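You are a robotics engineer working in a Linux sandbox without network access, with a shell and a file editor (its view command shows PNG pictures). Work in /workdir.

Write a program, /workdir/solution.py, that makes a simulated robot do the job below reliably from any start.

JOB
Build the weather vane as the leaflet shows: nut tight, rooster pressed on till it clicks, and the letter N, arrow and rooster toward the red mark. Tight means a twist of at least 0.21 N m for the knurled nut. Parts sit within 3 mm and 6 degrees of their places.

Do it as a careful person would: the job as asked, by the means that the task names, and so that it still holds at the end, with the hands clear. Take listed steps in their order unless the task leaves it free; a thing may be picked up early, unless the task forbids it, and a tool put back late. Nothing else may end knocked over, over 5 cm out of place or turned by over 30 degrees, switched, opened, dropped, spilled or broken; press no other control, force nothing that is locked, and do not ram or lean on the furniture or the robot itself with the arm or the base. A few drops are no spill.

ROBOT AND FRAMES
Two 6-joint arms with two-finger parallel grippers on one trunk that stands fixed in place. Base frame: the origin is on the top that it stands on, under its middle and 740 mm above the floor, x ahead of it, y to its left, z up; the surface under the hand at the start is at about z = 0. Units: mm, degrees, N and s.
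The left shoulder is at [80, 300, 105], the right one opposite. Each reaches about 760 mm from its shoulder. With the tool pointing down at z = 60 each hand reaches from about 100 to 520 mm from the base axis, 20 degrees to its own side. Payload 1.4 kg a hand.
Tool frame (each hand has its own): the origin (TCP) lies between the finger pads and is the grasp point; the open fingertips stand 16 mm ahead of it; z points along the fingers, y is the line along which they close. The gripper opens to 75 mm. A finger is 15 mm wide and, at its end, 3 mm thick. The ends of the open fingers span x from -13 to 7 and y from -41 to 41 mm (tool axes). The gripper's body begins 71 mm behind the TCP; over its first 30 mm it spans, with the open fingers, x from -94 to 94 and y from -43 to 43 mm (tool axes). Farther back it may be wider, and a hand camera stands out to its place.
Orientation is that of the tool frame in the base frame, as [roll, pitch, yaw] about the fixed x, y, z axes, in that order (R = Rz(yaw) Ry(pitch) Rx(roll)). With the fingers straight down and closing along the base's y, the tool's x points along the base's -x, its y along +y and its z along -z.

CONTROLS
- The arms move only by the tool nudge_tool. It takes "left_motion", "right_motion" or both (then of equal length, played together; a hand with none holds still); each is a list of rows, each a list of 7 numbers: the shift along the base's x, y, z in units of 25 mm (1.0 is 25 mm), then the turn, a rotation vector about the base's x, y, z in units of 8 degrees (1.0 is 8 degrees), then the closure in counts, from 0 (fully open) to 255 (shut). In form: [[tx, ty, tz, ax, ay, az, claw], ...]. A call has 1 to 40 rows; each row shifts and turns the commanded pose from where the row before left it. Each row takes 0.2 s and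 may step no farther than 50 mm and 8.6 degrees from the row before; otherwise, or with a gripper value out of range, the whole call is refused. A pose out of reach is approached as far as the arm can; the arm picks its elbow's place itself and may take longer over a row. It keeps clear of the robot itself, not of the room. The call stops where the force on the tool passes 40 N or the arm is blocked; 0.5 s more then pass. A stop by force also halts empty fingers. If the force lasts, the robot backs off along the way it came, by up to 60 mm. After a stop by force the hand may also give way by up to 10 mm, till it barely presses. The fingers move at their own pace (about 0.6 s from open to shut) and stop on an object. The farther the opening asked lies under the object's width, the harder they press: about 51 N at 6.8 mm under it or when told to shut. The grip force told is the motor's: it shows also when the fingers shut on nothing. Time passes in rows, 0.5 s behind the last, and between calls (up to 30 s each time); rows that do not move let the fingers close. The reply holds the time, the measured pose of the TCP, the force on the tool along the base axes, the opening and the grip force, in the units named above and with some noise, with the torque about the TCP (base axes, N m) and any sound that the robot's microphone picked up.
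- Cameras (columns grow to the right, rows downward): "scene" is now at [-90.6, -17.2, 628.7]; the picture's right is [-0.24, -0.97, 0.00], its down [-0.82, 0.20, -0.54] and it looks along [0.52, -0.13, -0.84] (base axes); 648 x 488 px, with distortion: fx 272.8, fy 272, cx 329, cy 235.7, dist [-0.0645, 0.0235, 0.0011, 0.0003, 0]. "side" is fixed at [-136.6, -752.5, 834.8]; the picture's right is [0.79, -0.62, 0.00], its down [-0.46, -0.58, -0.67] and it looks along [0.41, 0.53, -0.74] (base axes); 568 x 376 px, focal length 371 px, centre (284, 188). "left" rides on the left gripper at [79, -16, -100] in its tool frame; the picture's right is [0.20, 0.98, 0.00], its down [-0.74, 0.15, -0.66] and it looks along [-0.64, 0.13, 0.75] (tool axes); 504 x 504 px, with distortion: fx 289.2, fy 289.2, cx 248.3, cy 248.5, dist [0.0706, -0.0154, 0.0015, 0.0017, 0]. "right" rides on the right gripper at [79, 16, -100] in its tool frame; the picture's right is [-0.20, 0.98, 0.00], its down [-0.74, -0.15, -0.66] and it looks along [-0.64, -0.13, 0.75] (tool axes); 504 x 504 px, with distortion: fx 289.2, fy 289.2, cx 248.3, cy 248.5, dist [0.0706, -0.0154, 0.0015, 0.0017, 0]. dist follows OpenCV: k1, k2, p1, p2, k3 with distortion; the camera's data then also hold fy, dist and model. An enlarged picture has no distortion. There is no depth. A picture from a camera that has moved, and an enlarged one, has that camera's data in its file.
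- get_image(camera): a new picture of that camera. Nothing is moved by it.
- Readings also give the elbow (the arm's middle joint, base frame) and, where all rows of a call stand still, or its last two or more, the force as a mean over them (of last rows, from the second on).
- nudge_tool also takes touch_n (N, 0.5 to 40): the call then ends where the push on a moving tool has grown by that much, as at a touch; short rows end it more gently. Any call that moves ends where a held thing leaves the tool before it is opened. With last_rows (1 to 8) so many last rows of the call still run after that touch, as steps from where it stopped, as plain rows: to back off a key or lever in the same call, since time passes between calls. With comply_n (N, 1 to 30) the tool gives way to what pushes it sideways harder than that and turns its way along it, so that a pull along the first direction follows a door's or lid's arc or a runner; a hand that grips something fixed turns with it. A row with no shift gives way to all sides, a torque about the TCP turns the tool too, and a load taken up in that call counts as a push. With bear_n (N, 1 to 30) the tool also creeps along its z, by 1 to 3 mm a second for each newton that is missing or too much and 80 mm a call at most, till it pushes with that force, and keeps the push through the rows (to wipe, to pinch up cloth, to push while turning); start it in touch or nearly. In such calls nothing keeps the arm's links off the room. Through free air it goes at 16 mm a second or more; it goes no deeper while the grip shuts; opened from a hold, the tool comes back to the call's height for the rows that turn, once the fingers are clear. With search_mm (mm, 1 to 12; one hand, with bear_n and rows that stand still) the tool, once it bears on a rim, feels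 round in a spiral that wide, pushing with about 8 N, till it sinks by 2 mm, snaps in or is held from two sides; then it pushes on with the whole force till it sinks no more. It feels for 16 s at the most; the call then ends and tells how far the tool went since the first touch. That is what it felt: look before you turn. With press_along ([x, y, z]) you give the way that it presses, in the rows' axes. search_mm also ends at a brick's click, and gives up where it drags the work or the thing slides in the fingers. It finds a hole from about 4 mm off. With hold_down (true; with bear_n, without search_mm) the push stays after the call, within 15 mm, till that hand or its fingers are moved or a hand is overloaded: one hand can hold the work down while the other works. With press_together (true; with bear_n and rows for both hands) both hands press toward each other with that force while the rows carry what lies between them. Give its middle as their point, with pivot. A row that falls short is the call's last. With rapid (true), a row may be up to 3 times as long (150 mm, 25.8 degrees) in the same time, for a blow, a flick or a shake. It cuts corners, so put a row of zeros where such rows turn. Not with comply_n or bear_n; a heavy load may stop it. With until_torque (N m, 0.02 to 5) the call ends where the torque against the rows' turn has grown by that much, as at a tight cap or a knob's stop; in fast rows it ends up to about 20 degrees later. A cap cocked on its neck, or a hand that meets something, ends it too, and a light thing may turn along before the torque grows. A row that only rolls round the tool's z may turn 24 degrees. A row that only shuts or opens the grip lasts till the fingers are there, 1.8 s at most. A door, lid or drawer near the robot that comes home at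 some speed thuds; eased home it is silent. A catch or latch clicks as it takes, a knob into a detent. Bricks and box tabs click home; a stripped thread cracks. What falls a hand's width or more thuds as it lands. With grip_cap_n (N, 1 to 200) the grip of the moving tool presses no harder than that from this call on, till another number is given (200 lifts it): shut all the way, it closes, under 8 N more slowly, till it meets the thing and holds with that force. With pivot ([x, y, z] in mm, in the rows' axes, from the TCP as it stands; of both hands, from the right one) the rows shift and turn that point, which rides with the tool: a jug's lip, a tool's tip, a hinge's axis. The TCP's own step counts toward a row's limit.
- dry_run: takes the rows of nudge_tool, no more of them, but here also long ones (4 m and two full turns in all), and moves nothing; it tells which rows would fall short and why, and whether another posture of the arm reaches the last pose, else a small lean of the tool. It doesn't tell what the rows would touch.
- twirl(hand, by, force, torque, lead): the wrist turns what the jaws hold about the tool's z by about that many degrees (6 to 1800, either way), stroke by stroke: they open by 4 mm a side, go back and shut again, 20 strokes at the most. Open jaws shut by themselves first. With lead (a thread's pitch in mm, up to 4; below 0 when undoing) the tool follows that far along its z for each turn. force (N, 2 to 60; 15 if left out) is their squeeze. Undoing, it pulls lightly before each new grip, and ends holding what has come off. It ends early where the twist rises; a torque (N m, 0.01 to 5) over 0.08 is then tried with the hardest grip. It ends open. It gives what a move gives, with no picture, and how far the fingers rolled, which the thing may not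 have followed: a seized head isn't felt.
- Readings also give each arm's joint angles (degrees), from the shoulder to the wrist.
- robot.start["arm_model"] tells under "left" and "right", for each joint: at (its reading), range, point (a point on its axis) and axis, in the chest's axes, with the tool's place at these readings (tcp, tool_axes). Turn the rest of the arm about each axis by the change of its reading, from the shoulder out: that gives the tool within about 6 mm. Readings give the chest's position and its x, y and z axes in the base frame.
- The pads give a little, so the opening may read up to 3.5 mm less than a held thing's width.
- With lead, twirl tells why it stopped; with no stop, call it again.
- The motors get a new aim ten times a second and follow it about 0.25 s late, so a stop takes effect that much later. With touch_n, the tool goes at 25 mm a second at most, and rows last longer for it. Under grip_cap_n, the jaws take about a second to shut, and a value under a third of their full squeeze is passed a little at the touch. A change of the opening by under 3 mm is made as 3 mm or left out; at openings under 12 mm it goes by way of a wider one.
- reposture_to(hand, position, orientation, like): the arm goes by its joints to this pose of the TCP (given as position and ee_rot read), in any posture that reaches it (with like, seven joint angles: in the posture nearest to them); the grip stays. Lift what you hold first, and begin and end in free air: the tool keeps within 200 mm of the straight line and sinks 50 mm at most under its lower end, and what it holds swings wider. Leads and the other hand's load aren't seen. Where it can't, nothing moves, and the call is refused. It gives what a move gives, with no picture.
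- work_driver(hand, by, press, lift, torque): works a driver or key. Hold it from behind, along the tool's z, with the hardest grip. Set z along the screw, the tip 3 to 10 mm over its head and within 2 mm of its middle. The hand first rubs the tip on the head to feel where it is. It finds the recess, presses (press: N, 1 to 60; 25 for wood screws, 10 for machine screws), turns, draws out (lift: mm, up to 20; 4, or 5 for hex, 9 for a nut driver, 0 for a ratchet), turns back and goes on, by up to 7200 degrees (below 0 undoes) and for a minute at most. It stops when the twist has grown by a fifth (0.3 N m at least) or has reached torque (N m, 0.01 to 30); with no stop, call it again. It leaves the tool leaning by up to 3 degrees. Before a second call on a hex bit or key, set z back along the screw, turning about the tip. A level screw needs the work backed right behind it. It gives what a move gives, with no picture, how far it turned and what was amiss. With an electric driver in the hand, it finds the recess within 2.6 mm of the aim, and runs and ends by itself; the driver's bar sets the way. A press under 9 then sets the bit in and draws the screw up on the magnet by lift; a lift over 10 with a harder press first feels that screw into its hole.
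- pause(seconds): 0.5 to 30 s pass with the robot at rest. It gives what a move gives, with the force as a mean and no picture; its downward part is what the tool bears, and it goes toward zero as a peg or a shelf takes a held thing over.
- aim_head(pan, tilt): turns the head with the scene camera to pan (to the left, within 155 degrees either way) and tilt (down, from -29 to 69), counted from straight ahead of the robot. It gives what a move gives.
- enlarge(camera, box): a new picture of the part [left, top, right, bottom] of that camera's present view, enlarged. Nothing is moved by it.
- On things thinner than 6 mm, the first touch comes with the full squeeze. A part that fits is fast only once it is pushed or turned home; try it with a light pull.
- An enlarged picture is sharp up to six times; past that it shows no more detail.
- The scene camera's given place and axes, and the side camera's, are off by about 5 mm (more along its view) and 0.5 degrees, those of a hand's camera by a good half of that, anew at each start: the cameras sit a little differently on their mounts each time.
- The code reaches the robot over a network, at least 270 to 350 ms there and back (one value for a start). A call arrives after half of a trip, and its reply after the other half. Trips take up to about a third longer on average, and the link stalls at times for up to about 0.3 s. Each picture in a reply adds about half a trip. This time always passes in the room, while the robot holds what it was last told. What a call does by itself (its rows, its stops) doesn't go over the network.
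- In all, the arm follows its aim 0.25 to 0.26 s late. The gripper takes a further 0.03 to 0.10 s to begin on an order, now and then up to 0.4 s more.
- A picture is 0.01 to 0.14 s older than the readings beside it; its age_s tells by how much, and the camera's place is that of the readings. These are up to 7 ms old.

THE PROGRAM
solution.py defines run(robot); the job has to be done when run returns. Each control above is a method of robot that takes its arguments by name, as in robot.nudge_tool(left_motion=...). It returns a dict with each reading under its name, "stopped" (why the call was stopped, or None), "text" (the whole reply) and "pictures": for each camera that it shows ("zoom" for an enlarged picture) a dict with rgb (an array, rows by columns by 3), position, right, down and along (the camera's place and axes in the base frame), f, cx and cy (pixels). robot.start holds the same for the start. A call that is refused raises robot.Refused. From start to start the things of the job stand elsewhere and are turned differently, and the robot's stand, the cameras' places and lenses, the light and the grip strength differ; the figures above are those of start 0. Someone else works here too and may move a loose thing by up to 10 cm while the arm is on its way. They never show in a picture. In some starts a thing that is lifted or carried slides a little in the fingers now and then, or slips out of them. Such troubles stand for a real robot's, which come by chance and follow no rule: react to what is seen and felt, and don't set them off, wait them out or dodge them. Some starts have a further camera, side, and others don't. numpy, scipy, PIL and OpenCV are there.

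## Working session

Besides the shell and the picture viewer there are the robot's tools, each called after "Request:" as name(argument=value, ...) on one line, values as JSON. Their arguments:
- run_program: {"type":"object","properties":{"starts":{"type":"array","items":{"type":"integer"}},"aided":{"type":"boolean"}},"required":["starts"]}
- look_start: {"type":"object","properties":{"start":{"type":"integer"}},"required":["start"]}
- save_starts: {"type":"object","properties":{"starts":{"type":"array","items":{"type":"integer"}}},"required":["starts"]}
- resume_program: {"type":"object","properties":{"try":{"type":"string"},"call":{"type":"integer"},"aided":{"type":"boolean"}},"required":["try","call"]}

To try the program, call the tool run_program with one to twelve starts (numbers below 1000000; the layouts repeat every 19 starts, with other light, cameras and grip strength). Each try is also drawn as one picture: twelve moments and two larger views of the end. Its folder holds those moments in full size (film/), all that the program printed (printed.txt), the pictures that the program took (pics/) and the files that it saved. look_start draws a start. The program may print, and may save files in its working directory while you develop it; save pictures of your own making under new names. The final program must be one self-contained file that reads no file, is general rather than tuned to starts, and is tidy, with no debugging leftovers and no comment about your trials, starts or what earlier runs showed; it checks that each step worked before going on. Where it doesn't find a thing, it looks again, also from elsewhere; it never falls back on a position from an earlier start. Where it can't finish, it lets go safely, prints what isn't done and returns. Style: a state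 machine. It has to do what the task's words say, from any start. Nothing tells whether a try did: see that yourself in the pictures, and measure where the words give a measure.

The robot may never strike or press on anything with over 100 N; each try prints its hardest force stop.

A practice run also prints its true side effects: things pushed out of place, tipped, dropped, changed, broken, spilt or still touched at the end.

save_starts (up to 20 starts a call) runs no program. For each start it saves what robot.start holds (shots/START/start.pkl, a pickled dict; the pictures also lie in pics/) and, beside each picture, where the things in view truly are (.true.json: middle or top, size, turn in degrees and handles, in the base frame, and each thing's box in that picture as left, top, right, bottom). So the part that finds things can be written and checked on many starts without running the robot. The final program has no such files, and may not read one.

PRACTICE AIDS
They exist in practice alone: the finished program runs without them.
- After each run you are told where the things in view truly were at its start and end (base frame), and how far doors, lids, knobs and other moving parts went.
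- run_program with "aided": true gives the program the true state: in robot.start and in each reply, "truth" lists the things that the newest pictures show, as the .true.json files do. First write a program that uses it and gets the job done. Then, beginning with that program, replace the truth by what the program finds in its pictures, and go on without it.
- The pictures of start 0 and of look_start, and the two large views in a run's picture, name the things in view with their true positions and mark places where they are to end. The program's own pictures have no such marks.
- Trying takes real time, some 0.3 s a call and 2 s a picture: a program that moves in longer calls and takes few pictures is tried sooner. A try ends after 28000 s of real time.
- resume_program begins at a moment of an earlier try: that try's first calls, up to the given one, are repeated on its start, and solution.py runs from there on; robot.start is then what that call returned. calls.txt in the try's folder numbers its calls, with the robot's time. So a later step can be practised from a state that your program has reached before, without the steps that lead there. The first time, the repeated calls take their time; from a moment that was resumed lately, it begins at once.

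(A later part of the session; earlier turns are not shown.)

Request:
run_program(starts=[164,172,173,174,175,176,177,178,179,180,181,182])

```text
start 164: the program ran to its end; ended at 1934 s after 941 calls; force stops 0; side effects: none; picture: runs/052_start164/film.png
truly, at the start (base frame, mm): vane mast middle [376.0, 272.0, 115.0], turned -71.0 degrees; spacer sleeve middle [167.0, 19.0, 13.0], turned -162.0 degrees; large copper ball middle [257.0, -216.0, 25.0], turned -55.0 degrees; compass cross middle [469.0, -113.0, 12.0], turned -16.0 degrees; north letter middle [255.0, 346.0, 41.0], turned -71.0 degrees; east letter middle [294.0, 233.0, 41.0], turned -71.0 degrees; south letter middle [235.0, 403.0, 41.0], turned -71.0 degrees; west letter middle [275.0, 289.0, 41.0], turned -71.0 degrees; small copper ball middle [228.0, -450.0, 16.0], turned 43.0 degrees; vane arrow middle [273.0, 109.0, 24.0], turned -171.0 degrees; knurled nut middle [376.0, -351.0, 7.0], turned 106.0 degrees; copper rooster middle [331.0, 403.0, 70.0], turned -71.0 degrees; letter holder middle [307.0, 333.0, 22.0], turned -71.0 degrees; arrow stand middle [500.0, 320.0, 16.0], turned -90.0 degrees; weather vane leaflet middle [698.0, -220.0, 133.0], turned -90.0 degrees; porch watering can middle [740.0, 450.0, 151.0], turned -85.0 degrees
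truly, at the end (base frame, mm): vane mast middle [390.0, 50.0, 128.0], turned -90.0 degrees; spacer sleeve middle [390.0, 50.0, 73.0], turned 161.0 degrees; large copper ball middle [391.0, 50.0, 111.0], turned -15.0 degrees; compass cross middle [390.0, 50.0, 148.0], turned -1.0 degrees; north letter middle [389.0, -35.0, 169.0], turned -92.0 degrees; east letter middle [305.0, 51.0, 169.0], turned -1.0 degrees; south letter middle [391.0, 134.0, 169.0], turned -91.0 degrees; west letter middle [475.0, 49.0, 169.0], turned 0.0 degrees; small copper ball middle [390.0, 50.0, 176.0], turned 62.0 degrees; vane arrow middle [385.0, 53.0, 230.0], turned 145.0 degrees; knurled nut middle [390.0, 50.0, 199.0], turned 148.0 degrees; copper rooster middle [456.0, 5.0, 275.0], turned 146.0 degrees; letter holder middle [307.0, 332.0, 22.0], turned -71.0 degrees; arrow stand middle [500.0, 320.0, 16.0], turned -90.0 degrees
survey: the right hand's camera did not find the base
pick: the S is not where it was
carry: the small ball slipped out of the fingers
insert: something is in the way of the left hand
insert: the rooster does not go in
Traceback (most recent call last):
  File "/workdir/dev/harness.py", line 70, in g
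    try: nxt=f(self)
             ~^^^^^^
  File "/workdir/src/s70_job.py", line 107, in find
    hunt(rig, self.part, self.spot, cameras)
    ~~~~^^^^^^^^^^^^^^^^^^^^^^^^^^^^^^^^^^^^
  File "/workdir/src/s59_hunt.py", line 169, in hunt
    raise Trouble(f"the {part.name} is nowhere to be seen")
lib.Trouble: the rooster is nowhere to be seen

During handling of the above exception, another exception occurred:

Traceback (most recent call last):
  File "/workdir/dev/harness.py", line 131, in devrun
    try: job.run(getattr(job,name))
         ~~~~~~~^^^^^^^^^^^^^^^^^^^
  File "/workdir/src/s70_job.py", line 22, in run
    state = state()
  File "/workdir/dev/harness.py", line 75, in g
    if 'nowhere' in repr(e) or self.tries>12: raise RuntimeError('abort: '+repr(e))
                                              ^^^^^^^^^^^^^^^^^^^^^^^^^^^^^^^^^^^^^
RuntimeError: abort: Trouble('the rooster is nowhere to be seen')

base -89.5 calls 941 real 3979

start 172: the program ran to its end; ended at 1362 s after 630 calls; force stops 0; side effects: none; picture: runs/052_start172/film.png
truly, at the start (base frame, mm): vane mast middle [368.0, 27.0, 115.0], turned -89.0 degrees; spacer sleeve middle [454.0, -526.0, 13.0], turned 82.0 degrees; large copper ball middle [286.0, -545.0, 25.0], turned -94.0 degrees; compass cross middle [388.0, -345.0, 12.0], turned 13.0 degrees; north letter middle [276.0, 136.0, 41.0], turned -89.0 degrees; east letter middle [278.0, 16.0, 41.0], turned -89.0 degrees; south letter middle [276.0, 196.0, 41.0], turned -89.0 degrees; west letter middle [277.0, 76.0, 41.0], turned -89.0 degrees; small copper ball middle [175.0, -184.0, 16.0], turned -115.0 degrees; vane arrow middle [174.0, 195.0, 23.0], turned -77.0 degrees; knurled nut middle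 [165.0, -302.0, 7.0], turned -73.0 degrees; copper rooster middle [366.0, 166.0, 70.0], turned -89.0 degrees; arrow stand middle [450.0, 120.0, 16.0], turned -90.0 degrees; letter holder middle [322.0, 106.0, 22.0], turned -89.0 degrees; weather vane leaflet middle [634.0, -453.0, 133.0], turned -93.0 degrees; porch watering can middle [690.0, 250.0, 151.0], turned -85.0 degrees
truly, at the end (base frame, mm): vane mast middle [340.0, -150.0, 128.0], turned -179.0 degrees; spacer sleeve middle [340.0, -150.0, 73.0], turned 133.0 degrees; large copper ball middle [340.0, -150.0, 111.0], turned -27.0 degrees; compass cross middle [340.0, -150.0, 148.0], turned -1.0 degrees; north letter middle [339.0, -235.0, 169.0], turned -91.0 degrees; east letter middle [255.0, -149.0, 169.0], turned -1.0 degrees; south letter middle [341.0, -65.0, 169.0], turned -91.0 degrees; west letter middle [425.0, -151.0, 169.0], turned 179.0 degrees; small copper ball middle [340.0, -150.0, 176.0], turned -70.0 degrees; vane arrow middle [340.0, -156.0, 229.0], turned -89.0 degrees; knurled nut middle [340.0, -150.0, 199.0], turned -105.0 degrees; copper rooster middle [340.0, -141.0, 296.0], turned -89.0 degrees; weather vane leaflet middle [634.0, -453.0, 133.0], turned -93.0 degrees
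base -90.5 calls 630 real 2878

start 173: the program ran to its end; ended at 1755 s after 851 calls; force stops 0; side effects: none; picture: runs/052_start173/film.png
truly, at the start (base frame, mm): vane mast middle [355.0, 221.0, 115.0], turned -100.0 degrees; spacer sleeve middle [550.0, 65.0, 13.0], turned -175.0 degrees; large copper ball middle [116.0, -426.0, 25.0], turned 173.0 degrees; compass cross middle [353.0, -260.0, 12.0], turned -10.0 degrees; north letter middle [285.0, 345.0, 41.0], turned -100.0 degrees; east letter middle [264.0, 226.0, 41.0], turned -100.0 degrees; south letter middle [295.0, 404.0, 41.0], turned -100.0 degrees; west letter middle [275.0, 285.0, 41.0], turned -100.0 degrees; small copper ball middle [537.0, -60.0, 16.0], turned 86.0 degrees; vane arrow middle [548.0, 236.0, 24.0], turned -122.0 degrees; knurled nut middle [455.0, -481.0, 7.0], turned 153.0 degrees; copper rooster middle [378.0, 358.0, 70.0], turned -100.0 degrees; letter holder middle [324.0, 307.0, 22.0], turned -100.0 degrees; arrow stand middle [527.0, 189.0, 16.0], turned -105.0 degrees; weather vane leaflet middle [667.0, -368.0, 133.0], turned -92.0 degrees; porch watering can middle [740.0, 400.0, 151.0], turned -85.0 degrees
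truly, at the end (base frame, mm): vane mast middle [390.0, 0.0, 128.0], turned -177.0 degrees; spacer sleeve middle [390.0, 0.0, 73.0], turned 170.0 degrees; large copper ball middle [390.0, 0.0, 111.0], turned -92.0 degrees; compass cross middle [390.0, 0.0, 148.0], turned 1.0 degrees; north letter middle [391.0, -85.0, 169.0], turned -89.0 degrees; east letter middle [305.0, -1.0, 169.0], turned 1.0 degrees; south letter middle [389.0, 85.0, 169.0], turned -90.0 degrees; west letter middle [475.0, 1.0, 169.0], turned -180.0 degrees; small copper ball middle [390.0, 0.0, 176.0], turned 84.0 degrees; vane arrow middle [390.0, -7.0, 229.0], turned -90.0 degrees; knurled nut middle [390.0, 0.0, 199.0], turned -148.0 degrees; copper rooster middle [390.0, 9.0, 296.0], turned -90.0 degrees; letter holder middle [321.0, 308.0, 22.0], turned -100.0 degrees
point: the cross does not stay at its heading
base -90.4 calls 851 real 3616

start 174: the program ran to its end; ended at 1440 s after 653 calls; force stops 0; side effects: none; picture: runs/052_start174/film.png
truly, at the start (base frame, mm): vane mast middle [279.0, 31.0, 115.0], turned -41.0 degrees; spacer sleeve middle [210.0, -169.0, 13.0], turned -178.0 degrees; large copper ball middle [688.0, -493.0, 25.0], turned -100.0 degrees; compass cross middle [571.0, -286.0, 12.0], turned 120.0 degrees; north letter middle [137.0, 35.0, 41.0], turned -41.0 degrees; east letter middle [228.0, -43.0, 41.0], turned -41.0 degrees; south letter middle [92.0, 74.0, 41.0], turned -41.0 degrees; west letter middle [182.0, -4.0, 41.0], turned -41.0 degrees; small copper ball middle [304.0, -348.0, 16.0], turned -85.0 degrees; vane arrow middle [457.0, 29.0, 23.0], turned -145.0 degrees; knurled nut middle [393.0, -574.0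, 7.0], turned 8.0 degrees; copper rooster middle [174.0, 122.0, 70.0], turned -41.0 degrees; porch watering can middle [382.0, 382.0, 151.0], turned -40.0 degrees; arrow stand middle [304.0, 120.0, 16.0], turned -45.0 degrees; letter holder middle [189.0, 49.0, 22.0], turned -41.0 degrees; weather vane leaflet middle [828.0, -169.0, 133.0], turned -38.0 degrees
truly, at the end (base frame, mm): vane mast middle [417.0, -149.0, 128.0], turned -46.0 degrees; spacer sleeve middle [417.0, -149.0, 73.0], turned 120.0 degrees; large copper ball middle [417.0, -149.0, 111.0], turned -74.0 degrees; compass cross middle [418.0, -148.0, 148.0], turned 134.0 degrees; north letter middle [477.0, -209.0, 169.0], turned -46.0 degrees; east letter middle [357.0, -207.0, 169.0], turned 44.0 degrees; south letter middle [358.0, -87.0, 169.0], turned -46.0 degrees; west letter middle [478.0, -89.0, 169.0], turned -136.0 degrees; small copper ball middle [417.0, -148.0, 176.0], turned -45.0 degrees; vane arrow middle [422.0, -153.0, 229.0], turned -45.0 degrees; knurled nut middle [417.0, -149.0, 199.0], turned 57.0 degrees; copper rooster middle [411.0, -142.0, 296.0], turned -45.0 degrees; porch watering can middle [382.0, 382.0, 151.0], turned -40.0 degrees
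point: the arrow does not point to the red mark
base -45.6 calls 653 real 3144

start 175: the program ran to its end; ended at 1500 s after 716 calls; force stops 0; side effects: none; picture: runs/052_start175/film.png
truly, at the start (base frame, mm): vane mast middle [311.0, -141.0, 115.0], turned -57.0 degrees; spacer sleeve middle [220.0, -764.0, 13.0], turned 177.0 degrees; large copper ball middle [260.0, -405.0, 25.0], turned 5.0 degrees; compass cross middle [370.0, -603.0, 12.0], turned 11.0 degrees; north letter middle [176.0, -97.0, 41.0], turned -57.0 degrees; east letter middle [241.0, -198.0, 41.0], turned -57.0 degrees; south letter middle [144.0, -47.0, 41.0], turned -57.0 degrees; west letter middle [209.0, -147.0, 41.0], turned -57.0 degrees; small copper ball middle [107.0, -512.0, 16.0], turned -86.0 degrees; vane arrow middle [508.0, -182.0, 23.0], turned -115.0 degrees; knurled nut middle [330.0, -807.0, 7.0], turned -126.0 degrees; copper rooster middle [236.0, -24.0, 70.0], turned -57.0 degrees; arrow stand middle [441.0, -51.0, 16.0], turned -78.0 degrees; letter holder middle [230.0, -98.0, 22.0], turned -57.0 degrees; porch watering can middle [740.0, 100.0, 151.0], turned -85.0 degrees; weather vane leaflet middle [718.0, -591.0, 133.0], turned -86.0 degrees
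truly, at the end (base frame, mm): vane mast middle [390.0, -300.0, 128.0], turned -91.0 degrees; spacer sleeve middle [390.0, -300.0, 73.0], turned -94.0 degrees; large copper ball middle [390.0, -300.0, 111.0], turned 75.0 degrees; compass cross middle [390.0, -300.0, 148.0], turned 89.0 degrees; north letter middle [389.0, -385.0, 169.0], turned -91.0 degrees; east letter middle [305.0, -299.0, 169.0], turned -1.0 degrees; south letter middle [391.0, -215.0, 169.0], turned -91.0 degrees; west letter middle [475.0, -301.0, 169.0], turned 179.0 degrees; small copper ball middle [390.0, -300.0, 176.0], turned 15.0 degrees; vane arrow middle [390.0, -306.0, 229.0], turned -93.0 degrees; knurled nut middle [390.0, -300.0, 199.0], turned -93.0 degrees; copper rooster middle [391.0, -291.0, 296.0], turned -93.0 degrees
pick: the sleeve is not where it was
base -89.7 calls 716 real 3335

start 176: the program ran to its end; ended at 1513 s after 737 calls; force stops 0; side effects: none; picture: runs/052_start176/film.png
truly, at the start (base frame, mm): vane mast middle [331.0, -62.0, 115.0], turned -98.0 degrees; spacer sleeve middle [227.0, -223.0, 13.0], turned -88.0 degrees; large copper ball middle [186.0, -587.0, 25.0], turned 31.0 degrees; compass cross middle [360.0, -498.0, 12.0], turned 100.0 degrees; north letter middle [258.0, 60.0, 41.0], turned -98.0 degrees; east letter middle [240.0, -59.0, 41.0], turned -98.0 degrees; south letter middle [266.0, 119.0, 41.0], turned -98.0 degrees; west letter middle [249.0, 1.0, 41.0], turned -98.0 degrees; small copper ball middle [275.0, -680.0, 16.0], turned -79.0 degrees; vane arrow middle [535.0, 59.0, 23.0], turned -91.0 degrees; knurled nut middle [43.0, -445.0, 7.0], turned -15.0 degrees; copper rooster middle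 [351.0, 76.0, 70.0], turned -98.0 degrees; arrow stand middle [450.0, 20.0, 16.0], turned -90.0 degrees; weather vane leaflet middle [668.0, -461.0, 133.0], turned -86.0 degrees; letter holder middle [298.0, 24.0, 22.0], turned -98.0 degrees; porch watering can middle [690.0, 150.0, 151.0], turned -85.0 degrees
truly, at the end (base frame, mm): vane mast middle [340.0, -250.0, 128.0], turned 179.0 degrees; spacer sleeve middle [341.0, -250.0, 73.0], turned -145.0 degrees; large copper ball middle [340.0, -250.0, 111.0], turned 114.0 degrees; compass cross middle [340.0, -250.0, 148.0], turned 89.0 degrees; north letter middle [339.0, -335.0, 169.0], turned -91.0 degrees; east letter middle [255.0, -249.0, 169.0], turned -1.0 degrees; south letter middle [342.0, -166.0, 169.0], turned -91.0 degrees; west letter middle [425.0, -252.0, 169.0], turned 179.0 degrees; small copper ball middle [340.0, -250.0, 176.0], turned 1.0 degrees; vane arrow middle [340.0, -257.0, 229.0], turned -89.0 degrees; knurled nut middle [340.0, -250.0, 199.0], turned 26.0 degrees; copper rooster middle [340.0, -241.0, 296.0], turned -89.0 degrees
base -89.9 calls 737 real 3241

start 177: the program ran to its end; ended at 1550 s after 746 calls; force stops 0; side effects: none; picture: runs/052_start177/film.png
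truly, at the start (base frame, mm): vane mast middle [327.0, 29.0, 115.0], turned -73.0 degrees; spacer sleeve middle [181.0, -587.0, 13.0], turned -16.0 degrees; large copper ball middle [127.0, -672.0, 25.0], turned 161.0 degrees; compass cross middle [345.0, -443.0, 12.0], turned 166.0 degrees; north letter middle [209.0, 109.0, 41.0], turned -73.0 degrees; east letter middle [244.0, -6.0, 41.0], turned -73.0 degrees; south letter middle [192.0, 166.0, 41.0], turned -73.0 degrees; west letter middle [226.0, 52.0, 41.0], turned -73.0 degrees; small copper ball middle [274.0, -151.0, 16.0], turned 102.0 degrees; vane arrow middle [584.0, 95.0, 23.0], turned -81.0 degrees; knurled nut middle [262.0, -287.0, 7.0], turned 178.0 degrees; copper rooster middle [287.0, 163.0, 70.0], turned -73.0 degrees; letter holder middle [261.0, 93.0, 22.0], turned -73.0 degrees; arrow stand middle [500.0, 70.0, 16.0], turned -90.0 degrees; weather vane leaflet middle [629.0, -530.0, 133.0], turned -100.0 degrees; porch watering can middle [740.0, 200.0, 151.0], turned -85.0 degrees
truly, at the end (base frame, mm): vane mast middle [390.0, -200.0, 128.0], turned -90.0 degrees; spacer sleeve middle [390.0, -200.0, 73.0], turned 84.0 degrees; large copper ball middle [390.0, -199.0, 111.0], turned -102.0 degrees; compass cross middle [390.0, -200.0, 148.0], turned 179.0 degrees; north letter middle [388.0, -285.0, 169.0], turned -91.0 degrees; east letter middle [305.0, -198.0, 169.0], turned -1.0 degrees; south letter middle [392.0, -115.0, 169.0], turned -91.0 degrees; west letter middle [475.0, -202.0, 169.0], turned 179.0 degrees; small copper ball middle [390.0, -200.0, 176.0], turned 164.0 degrees; vane arrow middle [390.0, -206.0, 229.0], turned -90.0 degrees; knurled nut middle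 [390.0, -200.0, 199.0], turned 134.0 degrees; copper rooster middle [390.0, -191.0, 296.0], turned -90.0 degrees; weather vane leaflet middle [629.0, -530.0, 133.0], turned -100.0 degrees
point: the arrow does not point to the red mark
base -90.0 calls 746 real 3247

start 178: the program ran to its end; ended at 1410 s after 654 calls; force stops 0; side effects: none; picture: runs/052_start178/film.png
truly, at the start (base frame, mm): vane mast middle [268.0, 372.0, 115.0], turned -101.0 degrees; spacer sleeve middle [247.0, 175.0, 13.0], turned 52.0 degrees; large copper ball middle [140.0, 139.0, 25.0], turned -111.0 degrees; compass cross middle [361.0, -42.0, 12.0], turned -90.0 degrees; north letter middle [200.0, 497.0, 41.0], turned -101.0 degrees; east letter middle [178.0, 379.0, 41.0], turned -101.0 degrees; south letter middle [211.0, 556.0, 41.0], turned -101.0 degrees; west letter middle [189.0, 438.0, 41.0], turned -101.0 degrees; small copper ball middle [241.0, 97.0, 16.0], turned 46.0 degrees; vane arrow middle [490.0, 387.0, 23.0], turned -80.0 degrees; knurled nut middle [191.0, -235.0, 7.0], turned 118.0 degrees; copper rooster middle [294.0, 509.0, 70.0], turned -101.0 degrees; letter holder middle [239.0, 459.0, 22.0], turned -101.0 degrees; weather vane leaflet middle [606.0, -110.0, 133.0], turned -93.0 degrees; arrow stand middle [424.0, 503.0, 16.0], turned -71.0 degrees
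truly, at the end (base frame, mm): vane mast middle [390.0, 200.0, 128.0], turned -90.0 degrees; spacer sleeve middle [390.0, 200.0, 73.0], turned 105.0 degrees; large copper ball middle [390.0, 201.0, 111.0], turned -108.0 degrees; compass cross middle [390.0, 200.0, 148.0], turned -1.0 degrees; north letter middle [389.0, 115.0, 169.0], turned -91.0 degrees; east letter middle [305.0, 201.0, 169.0], turned -1.0 degrees; south letter middle [391.0, 285.0, 169.0], turned -91.0 degrees; west letter middle [475.0, 199.0, 169.0], turned 179.0 degrees; small copper ball middle [390.0, 200.0, 176.0], turned 72.0 degrees; vane arrow middle [391.0, 193.0, 229.0], turned -88.0 degrees; knurled nut middle [390.0, 200.0, 199.0], turned 160.0 degrees; copper rooster middle [390.0, 209.0, 296.0], turned -87.0 degrees; letter holder middle [239.0, 459.0, 22.0], turned -101.0 degrees; arrow stand middle [424.0, 503.0, 16.0], turned -71.0 degrees
base -89.7 calls 654 real 2971

start 179: the program ran to its end; ended at 1814 s after 778 calls; force stops 0; side effects: none; picture: runs/052_start179/film.png
truly, at the start (base frame, mm): vane mast middle [366.0, 111.0, 115.0], turned -84.0 degrees; spacer sleeve middle [389.0, -513.0, 13.0], turned -149.0 degrees; large copper ball middle [171.0, -436.0, 25.0], turned 154.0 degrees; compass cross middle [452.0, -281.0, 12.0], turned -39.0 degrees; north letter middle [265.0, 211.0, 41.0], turned -84.0 degrees; east letter middle [278.0, 92.0, 41.0], turned -84.0 degrees; south letter middle [258.0, 270.0, 41.0], turned -84.0 degrees; west letter middle [271.0, 151.0, 41.0], turned -84.0 degrees; small copper ball middle [154.0, -322.0, 16.0], turned 61.0 degrees; vane arrow middle [315.0, 12.0, 23.0], turned -176.0 degrees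; knurled nut middle [253.0, -275.0, 7.0], turned -66.0 degrees; copper rooster middle [351.0, 250.0, 70.0], turned -84.0 degrees; letter holder middle [313.0, 186.0, 22.0], turned -84.0 degrees; arrow stand middle [500.0, 170.0, 16.0], turned -90.0 degrees; weather vane leaflet middle [698.0, -452.0, 133.0], turned -90.0 degrees; porch watering can middle [740.0, 300.0, 151.0], turned -85.0 degrees
truly, at the end (base frame, mm): vane mast middle [390.0, -100.0, 128.0], turned -180.0 degrees; spacer sleeve middle [390.0, -100.0, 73.0], turned -85.0 degrees; large copper ball middle [390.0, -100.0, 111.0], turned -83.0 degrees; compass cross middle [390.0, -100.0, 148.0], turned -1.0 degrees; north letter middle [389.0, -185.0, 169.0], turned -92.0 degrees; east letter middle [305.0, -99.0, 169.0], turned -1.0 degrees; south letter middle [391.0, -15.0, 169.0], turned -91.0 degrees; west letter middle [475.0, -101.0, 169.0], turned 179.0 degrees; small copper ball middle [390.0, -100.0, 176.0], turned -36.0 degrees; vane arrow middle [391.0, -106.0, 229.0], turned -90.0 degrees; knurled nut middle [390.0, -100.0, 199.0], turned -24.0 degrees; copper rooster middle [390.0, -91.0, 296.0], turned -90.0 degrees; letter holder middle [312.0, 186.0, 22.0], turned -84.0 degrees
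point: something is in the way of the right hand
point: the arrow is not to be seen on the mast
base -90.2 calls 778 real 3722

start 180: the program ran to its end; ended at 1557 s after 774 calls; force stops 0; side effects: none; picture: runs/052_start180/film.png
truly, at the start (base frame, mm): vane mast middle [366.0, 63.0, 115.0], turned -77.0 degrees; spacer sleeve middle [275.0, -77.0, 13.0], turned -78.0 degrees; large copper ball middle [307.0, -560.0, 25.0], turned -151.0 degrees; compass cross middle [288.0, -260.0, 12.0], turned 33.0 degrees; north letter middle [253.0, 149.0, 41.0], turned -77.0 degrees; east letter middle [281.0, 32.0, 41.0], turned -77.0 degrees; south letter middle [239.0, 207.0, 41.0], turned -77.0 degrees; west letter middle [267.0, 90.0, 41.0], turned -77.0 degrees; small copper ball middle [461.0, -396.0, 16.0], turned -63.0 degrees; vane arrow middle [491.0, 136.0, 23.0], turned 109.0 degrees; knurled nut middle [261.0, -434.0, 7.0], turned -79.0 degrees; copper rooster middle [334.0, 198.0, 70.0], turned -77.0 degrees; letter holder middle [304.0, 130.0, 22.0], turned -77.0 degrees; weather vane leaflet middle [670.0, -293.0, 133.0], turned -104.0 degrees; arrow stand middle [543.0, 85.0, 16.0], turned -71.0 degrees; porch watering can middle [740.0, 300.0, 151.0], turned -85.0 degrees
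truly, at the end (base frame, mm): vane mast middle [390.0, -100.0, 128.0], turned -89.0 degrees; spacer sleeve middle [390.0, -99.0, 73.0], turned -94.0 degrees; large copper ball middle [390.0, -100.0, 111.0], turned -88.0 degrees; compass cross middle [390.0, -100.0, 148.0], turned 89.0 degrees; north letter middle [389.0, -185.0, 169.0], turned -91.0 degrees; east letter middle [305.0, -99.0, 169.0], turned -1.0 degrees; south letter middle [391.0, -16.0, 169.0], turned -91.0 degrees; west letter middle [475.0, -101.0, 169.0], turned 179.0 degrees; small copper ball middle [390.0, -100.0, 176.0], turned -44.0 degrees; vane arrow middle [390.0, -107.0, 229.0], turned -89.0 degrees; knurled nut middle [390.0, -100.0, 199.0], turned -7.0 degrees; copper rooster middle [390.0, -91.0, 296.0], turned -89.0 degrees; letter holder middle [304.0, 130.0, 22.0], turned -76.0 degrees
pick: the small ball is not where it was
base -90.2 calls 774 real 3419

start 181: the program ran to its end; ended at 1640 s after 848 calls; force stops 0; side effects: none; picture: runs/052_start181/film.png
truly, at the start (base frame, mm): vane mast middle [392.0, 77.0, 115.0], turned -86.0 degrees; spacer sleeve middle [239.0, -69.0, 13.0], turned 88.0 degrees; large copper ball middle [498.0, -200.0, 25.0], turned 162.0 degrees; compass cross middle [292.0, -429.0, 12.0], turned -57.0 degrees; north letter middle [294.0, 180.0, 41.0], turned -86.0 degrees; east letter middle [303.0, 60.0, 41.0], turned -86.0 degrees; south letter middle [289.0, 240.0, 41.0], turned -86.0 degrees; west letter middle [299.0, 120.0, 41.0], turned -86.0 degrees; small copper ball middle [540.0, -286.0, 16.0], turned -19.0 degrees; vane arrow middle [517.0, 5.0, 23.0], turned 65.0 degrees; knurled nut middle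 [386.0, -255.0, 7.0], turned 118.0 degrees; copper rooster middle [382.0, 216.0, 70.0], turned -86.0 degrees; letter holder middle [341.0, 154.0, 22.0], turned -86.0 degrees; arrow stand middle [500.0, 170.0, 16.0], turned -90.0 degrees; weather vane leaflet middle [718.0, -416.0, 133.0], turned -88.0 degrees; porch watering can middle [740.0, 300.0, 151.0], turned -85.0 degrees
truly, at the end (base frame, mm): vane mast middle [390.0, -100.0, 128.0], turned -88.0 degrees; spacer sleeve middle [390.0, -100.0, 73.0], turned 48.0 degrees; large copper ball middle [389.0, -100.0, 111.0], turned 139.0 degrees; compass cross middle [390.0, -100.0, 148.0], turned 1.0 degrees; north letter middle [391.0, -185.0, 169.0], turned -89.0 degrees; east letter middle [305.0, -101.0, 169.0], turned 1.0 degrees; south letter middle [389.0, -15.0, 169.0], turned -89.0 degrees; west letter middle [475.0, -99.0, 169.0], turned -179.0 degrees; small copper ball middle [390.0, -100.0, 176.0], turned 13.0 degrees; vane arrow middle [390.0, -107.0, 229.0], turned -90.0 degrees; knurled nut middle [390.0, -100.0, 199.0], turned 94.0 degrees; copper rooster middle [390.0, -91.0, 296.0], turned -90.0 degrees; letter holder middle [342.0, 154.0, 22.0], turned -85.0 degrees
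base -90.0 calls 848 real 3628

start 182: the program ran to its end; ended at 1752 s after 474 calls; force stops 0; side effects: none; picture: runs/052_start182/film.png
truly, at the start (base frame, mm): vane mast middle [297.0, 73.0, 115.0], turned -105.0 degrees; spacer sleeve middle [271.0, -612.0, 13.0], turned -115.0 degrees; large copper ball middle [171.0, -98.0, 25.0], turned 140.0 degrees; compass cross middle [426.0, -312.0, 12.0], turned -7.0 degrees; north letter middle [239.0, 203.0, 41.0], turned -105.0 degrees; east letter middle [208.0, 87.0, 41.0], turned -105.0 degrees; south letter middle [255.0, 261.0, 41.0], turned -105.0 degrees; west letter middle [223.0, 145.0, 41.0], turned -105.0 degrees; small copper ball middle [86.0, -610.0, 16.0], turned 69.0 degrees; vane arrow middle [518.0, -20.0, 23.0], turned -72.0 degrees; knurled nut middle [141.0, -405.0, 7.0], turned 32.0 degrees; copper rooster middle [334.0, 207.0, 70.0], turned -105.0 degrees; letter holder middle [275.0, 162.0, 22.0], turned -105.0 degrees; weather vane leaflet middle [663.0, -424.0, 133.0], turned -89.0 degrees; arrow stand middle [465.0, 25.0, 16.0], turned -68.0 degrees; porch watering can middle [690.0, 250.0, 151.0], turned -85.0 degrees
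truly, at the end (base frame, mm): vane mast middle [340.0, -150.0, 128.0], turned -180.0 degrees; spacer sleeve middle [271.0, -612.0, 13.0], turned -115.0 degrees; large copper ball middle [171.0, -98.0, 25.0], turned 140.0 degrees; compass cross middle [426.0, -312.0, 12.0], turned -7.0 degrees; north letter middle [239.0, 203.0, 41.0], turned -105.0 degrees; east letter middle [208.0, 87.0, 41.0], turned -105.0 degrees; south letter middle [255.0, 261.0, 41.0], turned -105.0 degrees; west letter middle [223.0, 145.0, 41.0], turned -105.0 degrees; small copper ball middle [86.0, -610.0, 16.0], turned 69.0 degrees; vane arrow middle [518.0, -20.0, 23.0], turned -72.0 degrees; knurled nut middle [141.0, -405.0, 7.0], turned 32.0 degrees; copper rooster middle [334.0, 207.0, 70.0], turned -105.0 degrees; letter holder middle [275.0, 162.0, 22.0], turned -105.0 degrees; arrow stand middle [465.0, 25.0, 16.0], turned -68.0 degrees; weather vane leaflet middle [663.0, -424.0, 133.0], turned -89.0 degrees
pick: the sleeve is not where it was
shove: no hand can get at the sleeve
shove: no hand can get at the sleeve
shove: no hand can get at the sleeve
shove: no hand can get at the sleeve
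shove: no hand can get at the sleeve
Traceback (most recent call last):
  File "/workdir/dev/harness.py", line 70, in g
    try: nxt=f(self)
             ~^^^^^^
  File "/workdir/src/s70_job.py", line 144, in shove
    raise Trouble(f"no hand can get at the {self.part.name}")
lib.Trouble: no hand can get at the sleeve

During handling of the above exception, another exception occurred:

Traceback (most recent call last):
  File "/workdir/dev/harness.py", line 131, in devrun
    try: job.run(getattr(job,name))
         ~~~~~~~^^^^^^^^^^^^^^^^^^^
  File "/workdir/src/s70_job.py", line 22, in run
    state = state()
  File "/workdir/dev/harness.py", line 75, in g
    if 'nowhere' in repr(e) or self.tries>12: raise RuntimeError('abort: '+repr(e))
                                              ^^^^^^^^^^^^^^^^^^^^^^^^^^^^^^^^^^^^^
RuntimeError: abort: Trouble('no hand can get at the sleeve')

base -90.5 calls 474 real 3488
```

```bash
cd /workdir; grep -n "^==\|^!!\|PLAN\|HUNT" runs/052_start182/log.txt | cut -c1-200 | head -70
```

```text
1:== wake mast call 0 t0 real0
4:== survey mast call 2 t6 real6
78:HUNT site call 97 2 [ 353. -104. 0.] 0.66 [ 357. -114. 14.] up [0.11 0.99 0.02] yaw -1
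81:HUNT site call 99 3 [ 353. -104. 0.] 0.57 [ 357. -114. 14.] up [0.08 1. 0.02] yaw -1
82:HUNT sure False [ 0. 0. -2000.] up [0. 0. 1.] low -2000.0
87:HUNT site call 105 2 [ 268. -156. 0.] 0.52 [ 301. -182. 40.] up [-0.03 1. 0.05] yaw -178
90:HUNT site call 107 3 [ 268. -156. 0.] 0.47 [ 302. -158. 42.] up [ 0.04 1. -0.06] yaw 1
91:HUNT sure False [ 0. 0. -2000.] up [0. 0. 1.] low -2000.0
96:HUNT site call 111 2 [270. -91. 0.] 0.45 [ 274. -126. 7.] up [0.49 0.74 0.46] yaw 105
97:HUNT sure False [ 0. 0. -2000.] up [0. 0. 1.] low -2000.0
102:HUNT site call 117 2 [ 265. -118. 0.] 0.41 [ 312. -131. 41.] up [-0.52 0.66 -0.54] yaw -73
103:HUNT sure False [ 0. 0. -2000.] up [0. 0. 1.] low -2000.0
108:HUNT site call 121 2 [ 267. -188. 0.] 0.59 [ 288. -160. 34.] up [-0.13 0.86 0.49] yaw 86
111:HUNT site call 123 3 [ 267. -188. 0.] 0.50 [ 310. -158. 47.] up [-0.54 0.68 -0.49] yaw -70
112:HUNT sure False [ 0. 0. -2000.] up [0. 0. 1.] low -2000.0
117:HUNT site call 129 2 [320. -64. 0.] 0.15 [338. -85. 34.] up [-0.81 0.13 0.57] yaw 51
118:HUNT sure False [ 0. 0. -2000.] up [0. 0. 1.] low -2000.0
123:HUNT site call 133 2 [348. -64. 0.] 0.14 [369. -71. 33.] up [ 0.61 -0.47 -0.64] yaw 153
124:HUNT sure False [ 0. 0. -2000.] up [0. 0. 1.] low -2000.0
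128:HUNT site call 140 2 [431. 9. 0.] 0.40 [393. 3. 42.] up [0.08 0.73 0.68] yaw 11
129:HUNT sure False [ 0. 0. -2000.] up [0. 0. 1.] low -2000.0
132:HUNT site call 144 2 [461. 66. 0.] 0.30 [451. 65. 47.] up [ 0.03 1. -0.07] yaw 106
133:HUNT sure False [ 0. 0. -2000.] up [0. 0. 1.] low -2000.0
138:HUNT site call 150 2 [280. 83. 0.] 0.70 [293. 75. 45.] up [-0.24 0.14 -0.96] yaw 105
141:HUNT site call 152 3 [280. 83. 0.] 0.67 [291. 77. 48.] up [-0.17 -0.09 -0.98] yaw 158
143:HUNT sure True [292.3 76.6 44.7] up [-0.2 -0.01 -0.98] low 17.4
156:HUNT site call 193 2 [ 318. -878. 0.] 0.48 [ 311. -858. 27.] up [ 0.16 0.41 -0.9 ] yaw 161
157:HUNT sure False [ 0. 0. -2000.] up [0. 0. 1.] low -2000.0
162:HUNT site call 200 2 [ 131. -406. 0.] 0.76 [ 130. -403. 1.] up [0.04 0.01 1. ] yaw -157
164:HUNT site call 203 3 [ 131. -406. 0.] 0.72 [ 132. -402. 10.] up [0.05 0.02 1. ] yaw -4
165:HUNT sure True [ 131.5 -402.1 10.1] up [0.05 0.02 1. ] low 9.3
166:== choose mast call 204 t544 real1094
167:== pick mast call 204 t544 real1094
168:PLAN mast right tilt 64 w 12 cost 0.2 turn 90 skew 0 -> base final [ 333. -148. 56.]
192:== carry mast call 212 t577 real1119
196:PLAN mast right tilt 64 w 12 cost 0.2 turn 90 skew None -> base final [ 333. -148. 56.]
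205:== insert mast call 219 t597 real1156
256:== release mast call 246 t620 real1207
260:== check mast call 249 t626 real1214
265:== choose mast call 250 t626 real1216
266:== review mast call 250 t626 real1216
267:== choose sleeve call 250 t626 real1216
268:== pick sleeve call 250 t626 real1216
270:PLAN sleeve right tilt 62 w 28 cost 1.3 turn 135 skew 0 -> mast final [ 334. -148. 61.]
276:!! TROUBLE pick sleeve call 254 Trouble('the sleeve is not where it was')
277:== recover sleeve call 254 t643 real1237
280:== choose sleeve call 256 t646 real1240
281:== find sleeve call 256 t646 real1240
287:HUNT site call 262 2 [306. 74. 0.] 0.59 [291. 67. 12.] up [-0.31 0.91 0.26] yaw 71
290:HUNT site call 264 3 [306. 74. 0.] 0.47 [310. 66. 31.] up [ 0.73 -0.62 -0.3 ] yaw 95
291:HUNT sure False [ 0. 0. -2000.] up [0. 0. 1.] low -2000.0
298:HUNT site call 269 2 [212. 83. 0.] 0.15 [226. 91. 13.] up [-0.14 0.99 -0. ] yaw -111
299:HUNT sure False [ 0. 0. -2000.] up [0. 0. 1.] low -2000.0
307:HUNT site call 276 2 [288. 92. 0.] 0.36 [282. 73. 43.] up [ 0.02 -0.92 0.4 ] yaw -105
308:HUNT sure False [ 0. 0. -2000.] up [0. 0. 1.] low -2000.0
315:HUNT site call 281 2 [189. 107. 0.] 0.49 [233. 139. 45.] up [-0.16 0.99 -0.06] yaw -105
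316:HUNT sure False [ 0. 0. -2000.] up [0. 0. 1.] low -2000.0
322:HUNT site call 287 2 [204. 129. 0.] 0.18 [241. 150. 31.] up [0.13 0.99 0.05] yaw -106
323:HUNT sure False [ 0. 0. -2000.] up [0. 0. 1.] low -2000.0
328:HUNT site call 291 2 [265. -83. 0.] 0.28 [ 296. -118. 53.] up [ 0.18 0.72 -0.67] yaw -103
329:HUNT sure False [ 0. 0. -2000.] up [0. 0. 1.] low -2000.0
337:HUNT site call 298 2 [234. 188. 0.] 0.22 [190. 149. 47.] up [0.28 0.95 0.11] yaw 86
338:HUNT sure False [ 0. 0. -2000.] up [0. 0. 1.] low -2000.0
343:HUNT site call 302 2 [325. 186. 0.] 0.47 [342. 173. 41.] up [-0.97 0.23 0.03] yaw 107
344:HUNT sure False [ 0. 0. -2000.] up [0. 0. 1.] low -2000.0
347:HUNT site call 308 2 [450. 59. 0.] 0.28 [496. 94. 41.] up [-0.32 0.92 0.22] yaw -82
348:HUNT sure False [ 0. 0. -2000.] up [0. 0. 1.] low -2000.0
354:HUNT site call 313 2 [347. -64. 0.] 0.35 [373. -82. 30.] up [-0.18 0.51 -0.84] yaw -74
355:HUNT sure False [ 0. 0. -2000.] up [0. 0. 1.] low -2000.0
359:HUNT site call 320 2 [433. 14. 0.] 0.21 [466. 38. 17.] up [-0.24 -0.53 0.82] yaw -50
```

```bash
cd /workdir && for s in 172 173 174 175 176 177 178 179 180 181; do echo "--- $s"; sed -n '/TEST push off/,$p' runs/052_start$s/log.txt | grep "HEADING\|TEST\|!!" | awk '{ if ($1=="HEADING") printf "%s:%s ", substr($2,1,1), $3; else printf "[%s %s] ", $1,$2}'; echo; done
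```

```text
--- 172
[TEST push] c:0.1 c:-2.1 [TEST pushed] a:-46.0 a:0.5 c:-2.1 c:-1.0 a:1.2 c:-0.8 
--- 173
[TEST push] c:-0.7 c:0.3 c:0.5 c:0.4 c:0.5 c:0.6 c:0.6 c:0.6 c:0.7 c:0.8 a:-119.4 a:-48.9 a:-4.9 a:-1.0 c:0.7 a:-0.2 c:0.7 
--- 174
[TEST push] c:-0.2 c:-1.6 c:-3.2 [TEST pushed] a:-107.5 a:-37.8 a:1.3 c:-2.9 c:-0.7 a:3.2 [!! TROUBLE] a:3.2 a:-0.5 c:-1.0 a:-0.5 c:-0.9 
--- 175
[TEST push] c:-0.1 c:0.8 c:1.8 c:2.0 [TEST pushed] a:-72.3 a:-21.4 a:0.2 c:2.3 c:-1.5 c:1.6 c:-0.9 a:-2.9 c:-0.9 
--- 176
[TEST push] c:-0.5 c:-2.3 [TEST pushed] a:-77.2 a:-30.4 a:-0.2 c:-2.2 c:-1.4 c:-1.0 a:1.2 c:-1.1 
--- 177
[TEST push] c:-0.7 c:1.3 c:1.7 c:1.7 c:1.9 c:1.9 c:2.0 [TEST pushed] a:-59.4 a:-0.6 c:2.2 c:-1.6 c:-1.2 c:-1.2 a:-4.0 [!! TROUBLE] a:-4.0 a:-0.0 c:-1.3 c:-1.0 a:0.5 c:-1.1 
--- 178
[TEST push] c:-0.7 c:-1.9 c:-2.4 [TEST pushed] a:-93.2 a:-36.3 a:0.5 c:-2.2 c:-0.5 a:2.3 c:-0.6 
--- 179
[TEST push] c:-0.1 c:2.3 [TEST pushed] a:-23.8 [!! TROUBLE] a:-24.9 [!! TROUBLE] a:-57.2 a:-4.5 a:0.2 c:-0.5 a:0.4 c:-0.6 
--- 180
[TEST push] c:0.0 c:-3.8 [TEST pushed] a:-71.4 a:-0.9 c:-3.7 c:-1.3 c:-1.0 a:1.7 c:-0.9 
--- 181
[TEST push] c:-0.5 c:1.3 c:1.6 c:2.2 [TEST pushed] a:-68.1 a:-4.7 a:0.7 c:2.5 c:0.8 a:-0.2 c:0.8 
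```

```bash
cd /workdir && grep -n "^!!\|sure True" runs/052_start182/log.txt | cut -c1-160; sed -n 4,75p runs/052_start182/log.txt | cut -c1-150 | grep -v "base found" | head -50
```

```text
143:HUNT sure True [292.3 76.6 44.7] up [-0.2 -0.01 -0.98] low 17.4
165:HUNT sure True [ 131.5 -402.1 10.1] up [0.05 0.02 1. ] low 9.3
276:!! TROUBLE pick sleeve call 254 Trouble('the sleeve is not where it was')
475:HUNT sure True [164.2 -95.2 25.9] up [-0.05 0.82 -0.57] low 0.3
479:!! TROUBLE shove sleeve call 414 Trouble('no hand can get at the sleeve')
492:HUNT sure True [164.8 -94.9 26.6] up [-0.39 0.69 -0.62] low 0.4
496:!! TROUBLE shove sleeve call 426 Trouble('no hand can get at the sleeve')
509:HUNT sure True [165.8 -94.6 26.9] up [ 0.29 0.7 -0.66] low 0.2
513:!! TROUBLE shove sleeve call 438 Trouble('no hand can get at the sleeve')
526:HUNT sure True [168.1 -94.2 27.6] up [-0.67 0.18 -0.72] low 0.3
530:!! TROUBLE shove sleeve call 450 Trouble('no hand can get at the sleeve')
543:HUNT sure True [166. -94.6 26.9] up [ 0.09 0.75 -0.65] low -0.1
547:!! TROUBLE shove sleeve call 462 Trouble('no hand can get at the sleeve')
560:HUNT sure True [166.4 -94.3 26.9] up [ 0.46 -0.6 -0.66] low -0.0
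564:!! TROUBLE shove sleeve call 474 Trouble('no hand can get at the sleeve')
== survey mast call 2 t6 real6
 @6 holder found 0.62 n414 off[-5.7 -0.5 4.1 0.2 0.7 0.6] sd[9.4 8.2 6.6 0.3 2.1 3.4] cpu0.2
 @7 cross found 0.81 n500 off[ 1.2 2.9 1.1 -0.1 0.1 0.2] sd[9.4 7.9 6.2 0.3 2.1 3.4] cpu0.2
 @8 arrow found 0.85 n745 off[ 0.2 -1.8 3.3 -0.5 -0.4 -0.7] sd[9.1 7.6 6.1 3.2 3.4 3.8] cpu0.2
 @9 large ball found 0.93 n312 off[-2. 1.8 -4.4 -0.4 2.5 4.1] sd[8.6 7.4 5.6 0.3 2.1 3.4] cpu0.1
 @10 small ball found 0.91 n232 off[-0.1 -0.2 -0.1 0.1 0.3 0.8] sd[8.8 8. 6. 0.2 2.1 3.4] cpu0.1
 @11 sleeve found 0.20 n239 off[ 1.3 4.2 -8.4 0. 1.7 2.6] sd[8.9 7.4 6.1 0.2 2.1 3.4] cpu0.1
 @12 sleeve found 0.34 n44 off[-22.6 -10.7 4.8 0.1 -0.1 0.1] sd[9.1 8.2 6.4 0.2 2.1 3.4] cpu0.1
 @13 sleeve found 0.09 n119 off[-1.2 3.3 -1.8 -0. 0. -0. ] sd[9.2 7.6 6.3 0.2 2.1 3.4] cpu0.1
 @16 sleeve found 0.18 n238 off[ 9.2 16.6 -13.7 -0.3 -2. -3.2] sd[8.9 7.7 6.1 0.2 2.1 3.4] cpu0.1
 @17 sleeve found 0.02 n236 off[ 3.4 1.8 -2. -0. -0. -0. ] sd[8.9 7.5 5.3 0.2 2.1 3.4] cpu0.1
 @20 sleeve found 0.25 n239 off[-19.6 4.5 -4.2 -0. -0.2 0.1] sd[9. 8.2 6.1 0.2 2.1 3.4] cpu0.1
#21 t28.8 r n9 d[-134.6 -157.6 20.9 -2.8 -7.7 -40.3] c0 -> p[245.0, -455.2, 293.1] F[1.0, -1.1, 1.1] M[-0.02, -0.05, 0.05] gap75.0/0 
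#22 t31.5 l n9 d[-132.1 156.6 20. 2.8 -7.3 40. ] c0 -> p[247.3, 456.8, 290.6] F[1.6, -0.4, 0.6] M[0.0, 0.02, -0.02] gap75.0/0 
 @25 sleeve found 0.31 n239 off[ -6.4 -31.5 13.4 0.2 -0.1 -0.2] sd[8.9 7.4 6.1 0.2 2.1 3.4] cpu0.1
 @26 sleeve found 0.35 n192 off[ 9.5 -29.2 15.4 -0.2 0.6 -0.3] sd[9.3 7.8 6.4 0.2 2.1 3.4] cpu0.1
 @27 sleeve found 0.44 n134 off[ 1.4 0.9 -1.1 -0.1 0.2 -0.1] sd[9.1 7.8 6.3 0.2 2.1 3.4] cpu0.1
 @28 nut found 0.17 n197 off[-7.4 -2.5 -0.3 0.2 0. 0.1] sd[9.2 8.6 6.5 0.2 2.1 3.4] cpu0.1
 @29 nut found 0.15 n197 off[ 5. 0.6 -2.4 -0.2 -0.2 0. ] sd[9.1 8.4 6.4 0.2 2.1 3.4] cpu0.1
 @30 nut found 0.05 n196 off[ 6.8 2.9 -7.6 -0. 2.7 4.4] sd[9. 8.3 6.3 0.2 2.1 3.4] cpu0.1
 @33 sleeve found 0.28 n99 off[ -3.3 -12.3 5.9 0. 0. 0.1] sd[9.3 7.7 6.4 0.2 2.1 3.4] cpu0.1
 @34 sleeve found 0.14 n239 off[ 8.3 6.5 -2.5 -0. -3.2 -5.2] sd[8.9 7.7 6.1 0.2 2.1 3.4] cpu0.1
 @35 sleeve found 0.02 n236 off[ 4.1 4.3 -4. -0. -0. -0.1] sd[8.9 7.5 5.3 0.2 2.1 3.4] cpu0.1
 @38 sleeve found 0.17 n238 off[ 16.5 -13.6 3.9 0.1 -0.4 -0.7] sd[8.8 7.4 5.9 0.2 2.1 3.4] cpu0.1
 @39 nut found 0.17 n197 off[ -6.3 -14.6 8.1 0.1 -0. -0. ] sd[9.4 7.5 6.4 0.2 2.1 3.4] cpu0.1
#40 t49.5 r n8 d[163.1 -67.6 -93.2 5.1 6.5 4.4] c0 -> p[408.3, -522.4, 197.9] F[-2.7, 1.2, -3.0] M[0.0, -0.06, 0.01] gap75.0/0 
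#42 t52.7 r n8 d[-163.3 66.7 92.1 -4.8 -6.1 -4.6] c0 -> p[244.9, -456.2, 290.3] F[0.3, -1.3, 2.9] M[0.0, 0.02, 0.06] gap75.0/0 
#43 t55.6 l n10 d[235.6 -24.7 -95.9 -6. 5.7 11.1] c0 -> p[482.3, 432.3, 197.2] F[-2.2, -0.8, -2.1] M[-0.01, 0.0, -0.01] gap75.0/0 
 @45 sleeve found 0.27 n238 off[-3.6 37.1 0.5 -2. -2.3 -2.7] sd[30.3 30.5 18.9 2.8 4.8 3.3] cpu0.1
 @46 sleeve found 0.19 n238 off[-32. -11.3 -10.4 -1. -0.1 -0.3] sd[26.4 24. 16.5 2.8 4.8 3.3] cpu0.1
 @47 nut found 0.32 n196 off[ -7.2 35.9 -10.6 -1.6 -0.6 -4.2] sd[28.1 28.5 19. 2.8 4.8 3.3] cpu0.1
#48 t61.0 r n10 d[245.6 40.8 19.8 -0.7 -1.9 24.8] c0 -> p[490.2, -414.8, 311.0] F[-2.9, 0.7, -1.9] M[-0.02, 0.01, -0.01] gap75.0/0 
#49 t63.4 l n8 d[ 8. -16.9 112.8 5.3 -9.1 -35.9] c0 -> p[490.2, 414.5, 306.8] F[-0.8, 0.2, -0.8] M[0.02, 0.03, 0.03] gap75.0/0 
 @52 sleeve found 0.30 n239 off[ -6.3 -31.7 13.6 0.2 -0.1 -0.2] sd[8.9 7.4 6.1 0.2 2.1 3.4] cpu0.1
 @53 nut found 0.17 n197 off[-7.8 -3.2 -0.8 0.1 0. 0. ] sd[9.2 8.5 6.5 0.2 2.1 3.4] cpu0.1
 @54 nut found 0.16 n197 off[ 1.4 -0.2 -1.7 -0. -0.1 0. ] sd[9.1 8.4 6.4 0.2 2.1 3.4] cpu0.1
 @55 nut found 0.00 n196 off[ 7.4 3.2 -7.5 -0.1 -2.4 -3.9] sd[9. 8.3 6.3 0.2 2.1 3.4] cpu0.1
 @58 sleeve found 0.29 n239 off[-29.7 -17.9 2.7 0.2 -0.3 0.2] sd[8.9 7.7 6.1 0.2 2.1 3.4] cpu0.1
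 @59 sleeve found 0.02 n236 off[ 0.4 -2.6 -0.3 -0. -0.2 -0.3] sd[8.8 7.5 5.3 0.2 2.1 3.4] cpu0.1
 @62 sleeve found 0.23 n239 off[-18.7 3.8 -6. 0.1 0.2 0.4] sd[9. 8.2 6.1 0.2 2.1 3.4] cpu0.1
#63 t79.0 l n10 d[-244.7 41.1 -17.6 -0.9 1.9 24.6] c0 -> p[245.7, 455.2, 289.3] F[0.6, 0.1, 1.0] M[0.04, 0.01, 0.0] gap75.0/0 
#64 t81.2 r n7 d[ -19.7 59.4 -135.3 4.7 22.9 6.4] c0 -> p[470.8, -356.2, 174.7] F[4.4, -0.5, 2.0] M[0.03, 0.04, 0.08] gap75.0/0 
 @66 sleeve found 0.25 n221 off[ 4.5 -9.2 -5.3 7.7 1.4 0.1] sd[22.4 21.8 16.5 3.1 4.6 3.3] cpu0.2
 @67 sleeve found 0.34 n238 off[-2.5 17. 25.2 -0.5 2. 3.8] sd[25.4 26.3 15.1 3.1 4.6 3.3] cpu0.1
#68 t86.2 r n10 d[-186. 182.8 -26.9 -0.9 6.5 38. ] c0 -> p[285.4, -174.5, 148.1] F[2.2, 0.7, 0.9] M[0.0, 0.06, 0.03] gap75.0/0 
 @69 other found 0.87 n240 off[ 0.7 3.5 4.7 -0.2 -0.5 -0.5] sd[2.9 2.9 5. 0.5 0.5 0.5] cpu0.2
#71 t90.5 r n10 d[ 23.6 55. -17.8 3. 0.3 -55.5] c0 -> p[308.8, -119.1, 130.3] F[0.3, -0.5, -0.6] M[0.03, -0.01, 0.04] gap75.0/0 
#73 t93.9 r n9 d[-21.7 -31.9 -28. -2.1 -24.2 38. ] c0 -> p[287.4, -151.1, 102.9] F[-1.8, -0.5, 0.0] M[-0.05, 0.02, -0.03] gap75.0/0 
#75 t97.9 r n12 d[ 50.4 -21.8 25.7 -18.6 15.1 63. ] c0 -> p[337.7, -171.8, 127.3] F[-2.2, -0.6, -1.9] M[0.01, -0.01, 0.0] gap75.0/0 
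#77 t101.7 r n11 d[ -3. 31. -3.7 -8. 12.5 -59. ] c0 -> p[334.6, -141.0, 123.6] F[-0.6, 0.8, 0.7] M[0.04, -0.02, -0.01] gap75.0/0 
```

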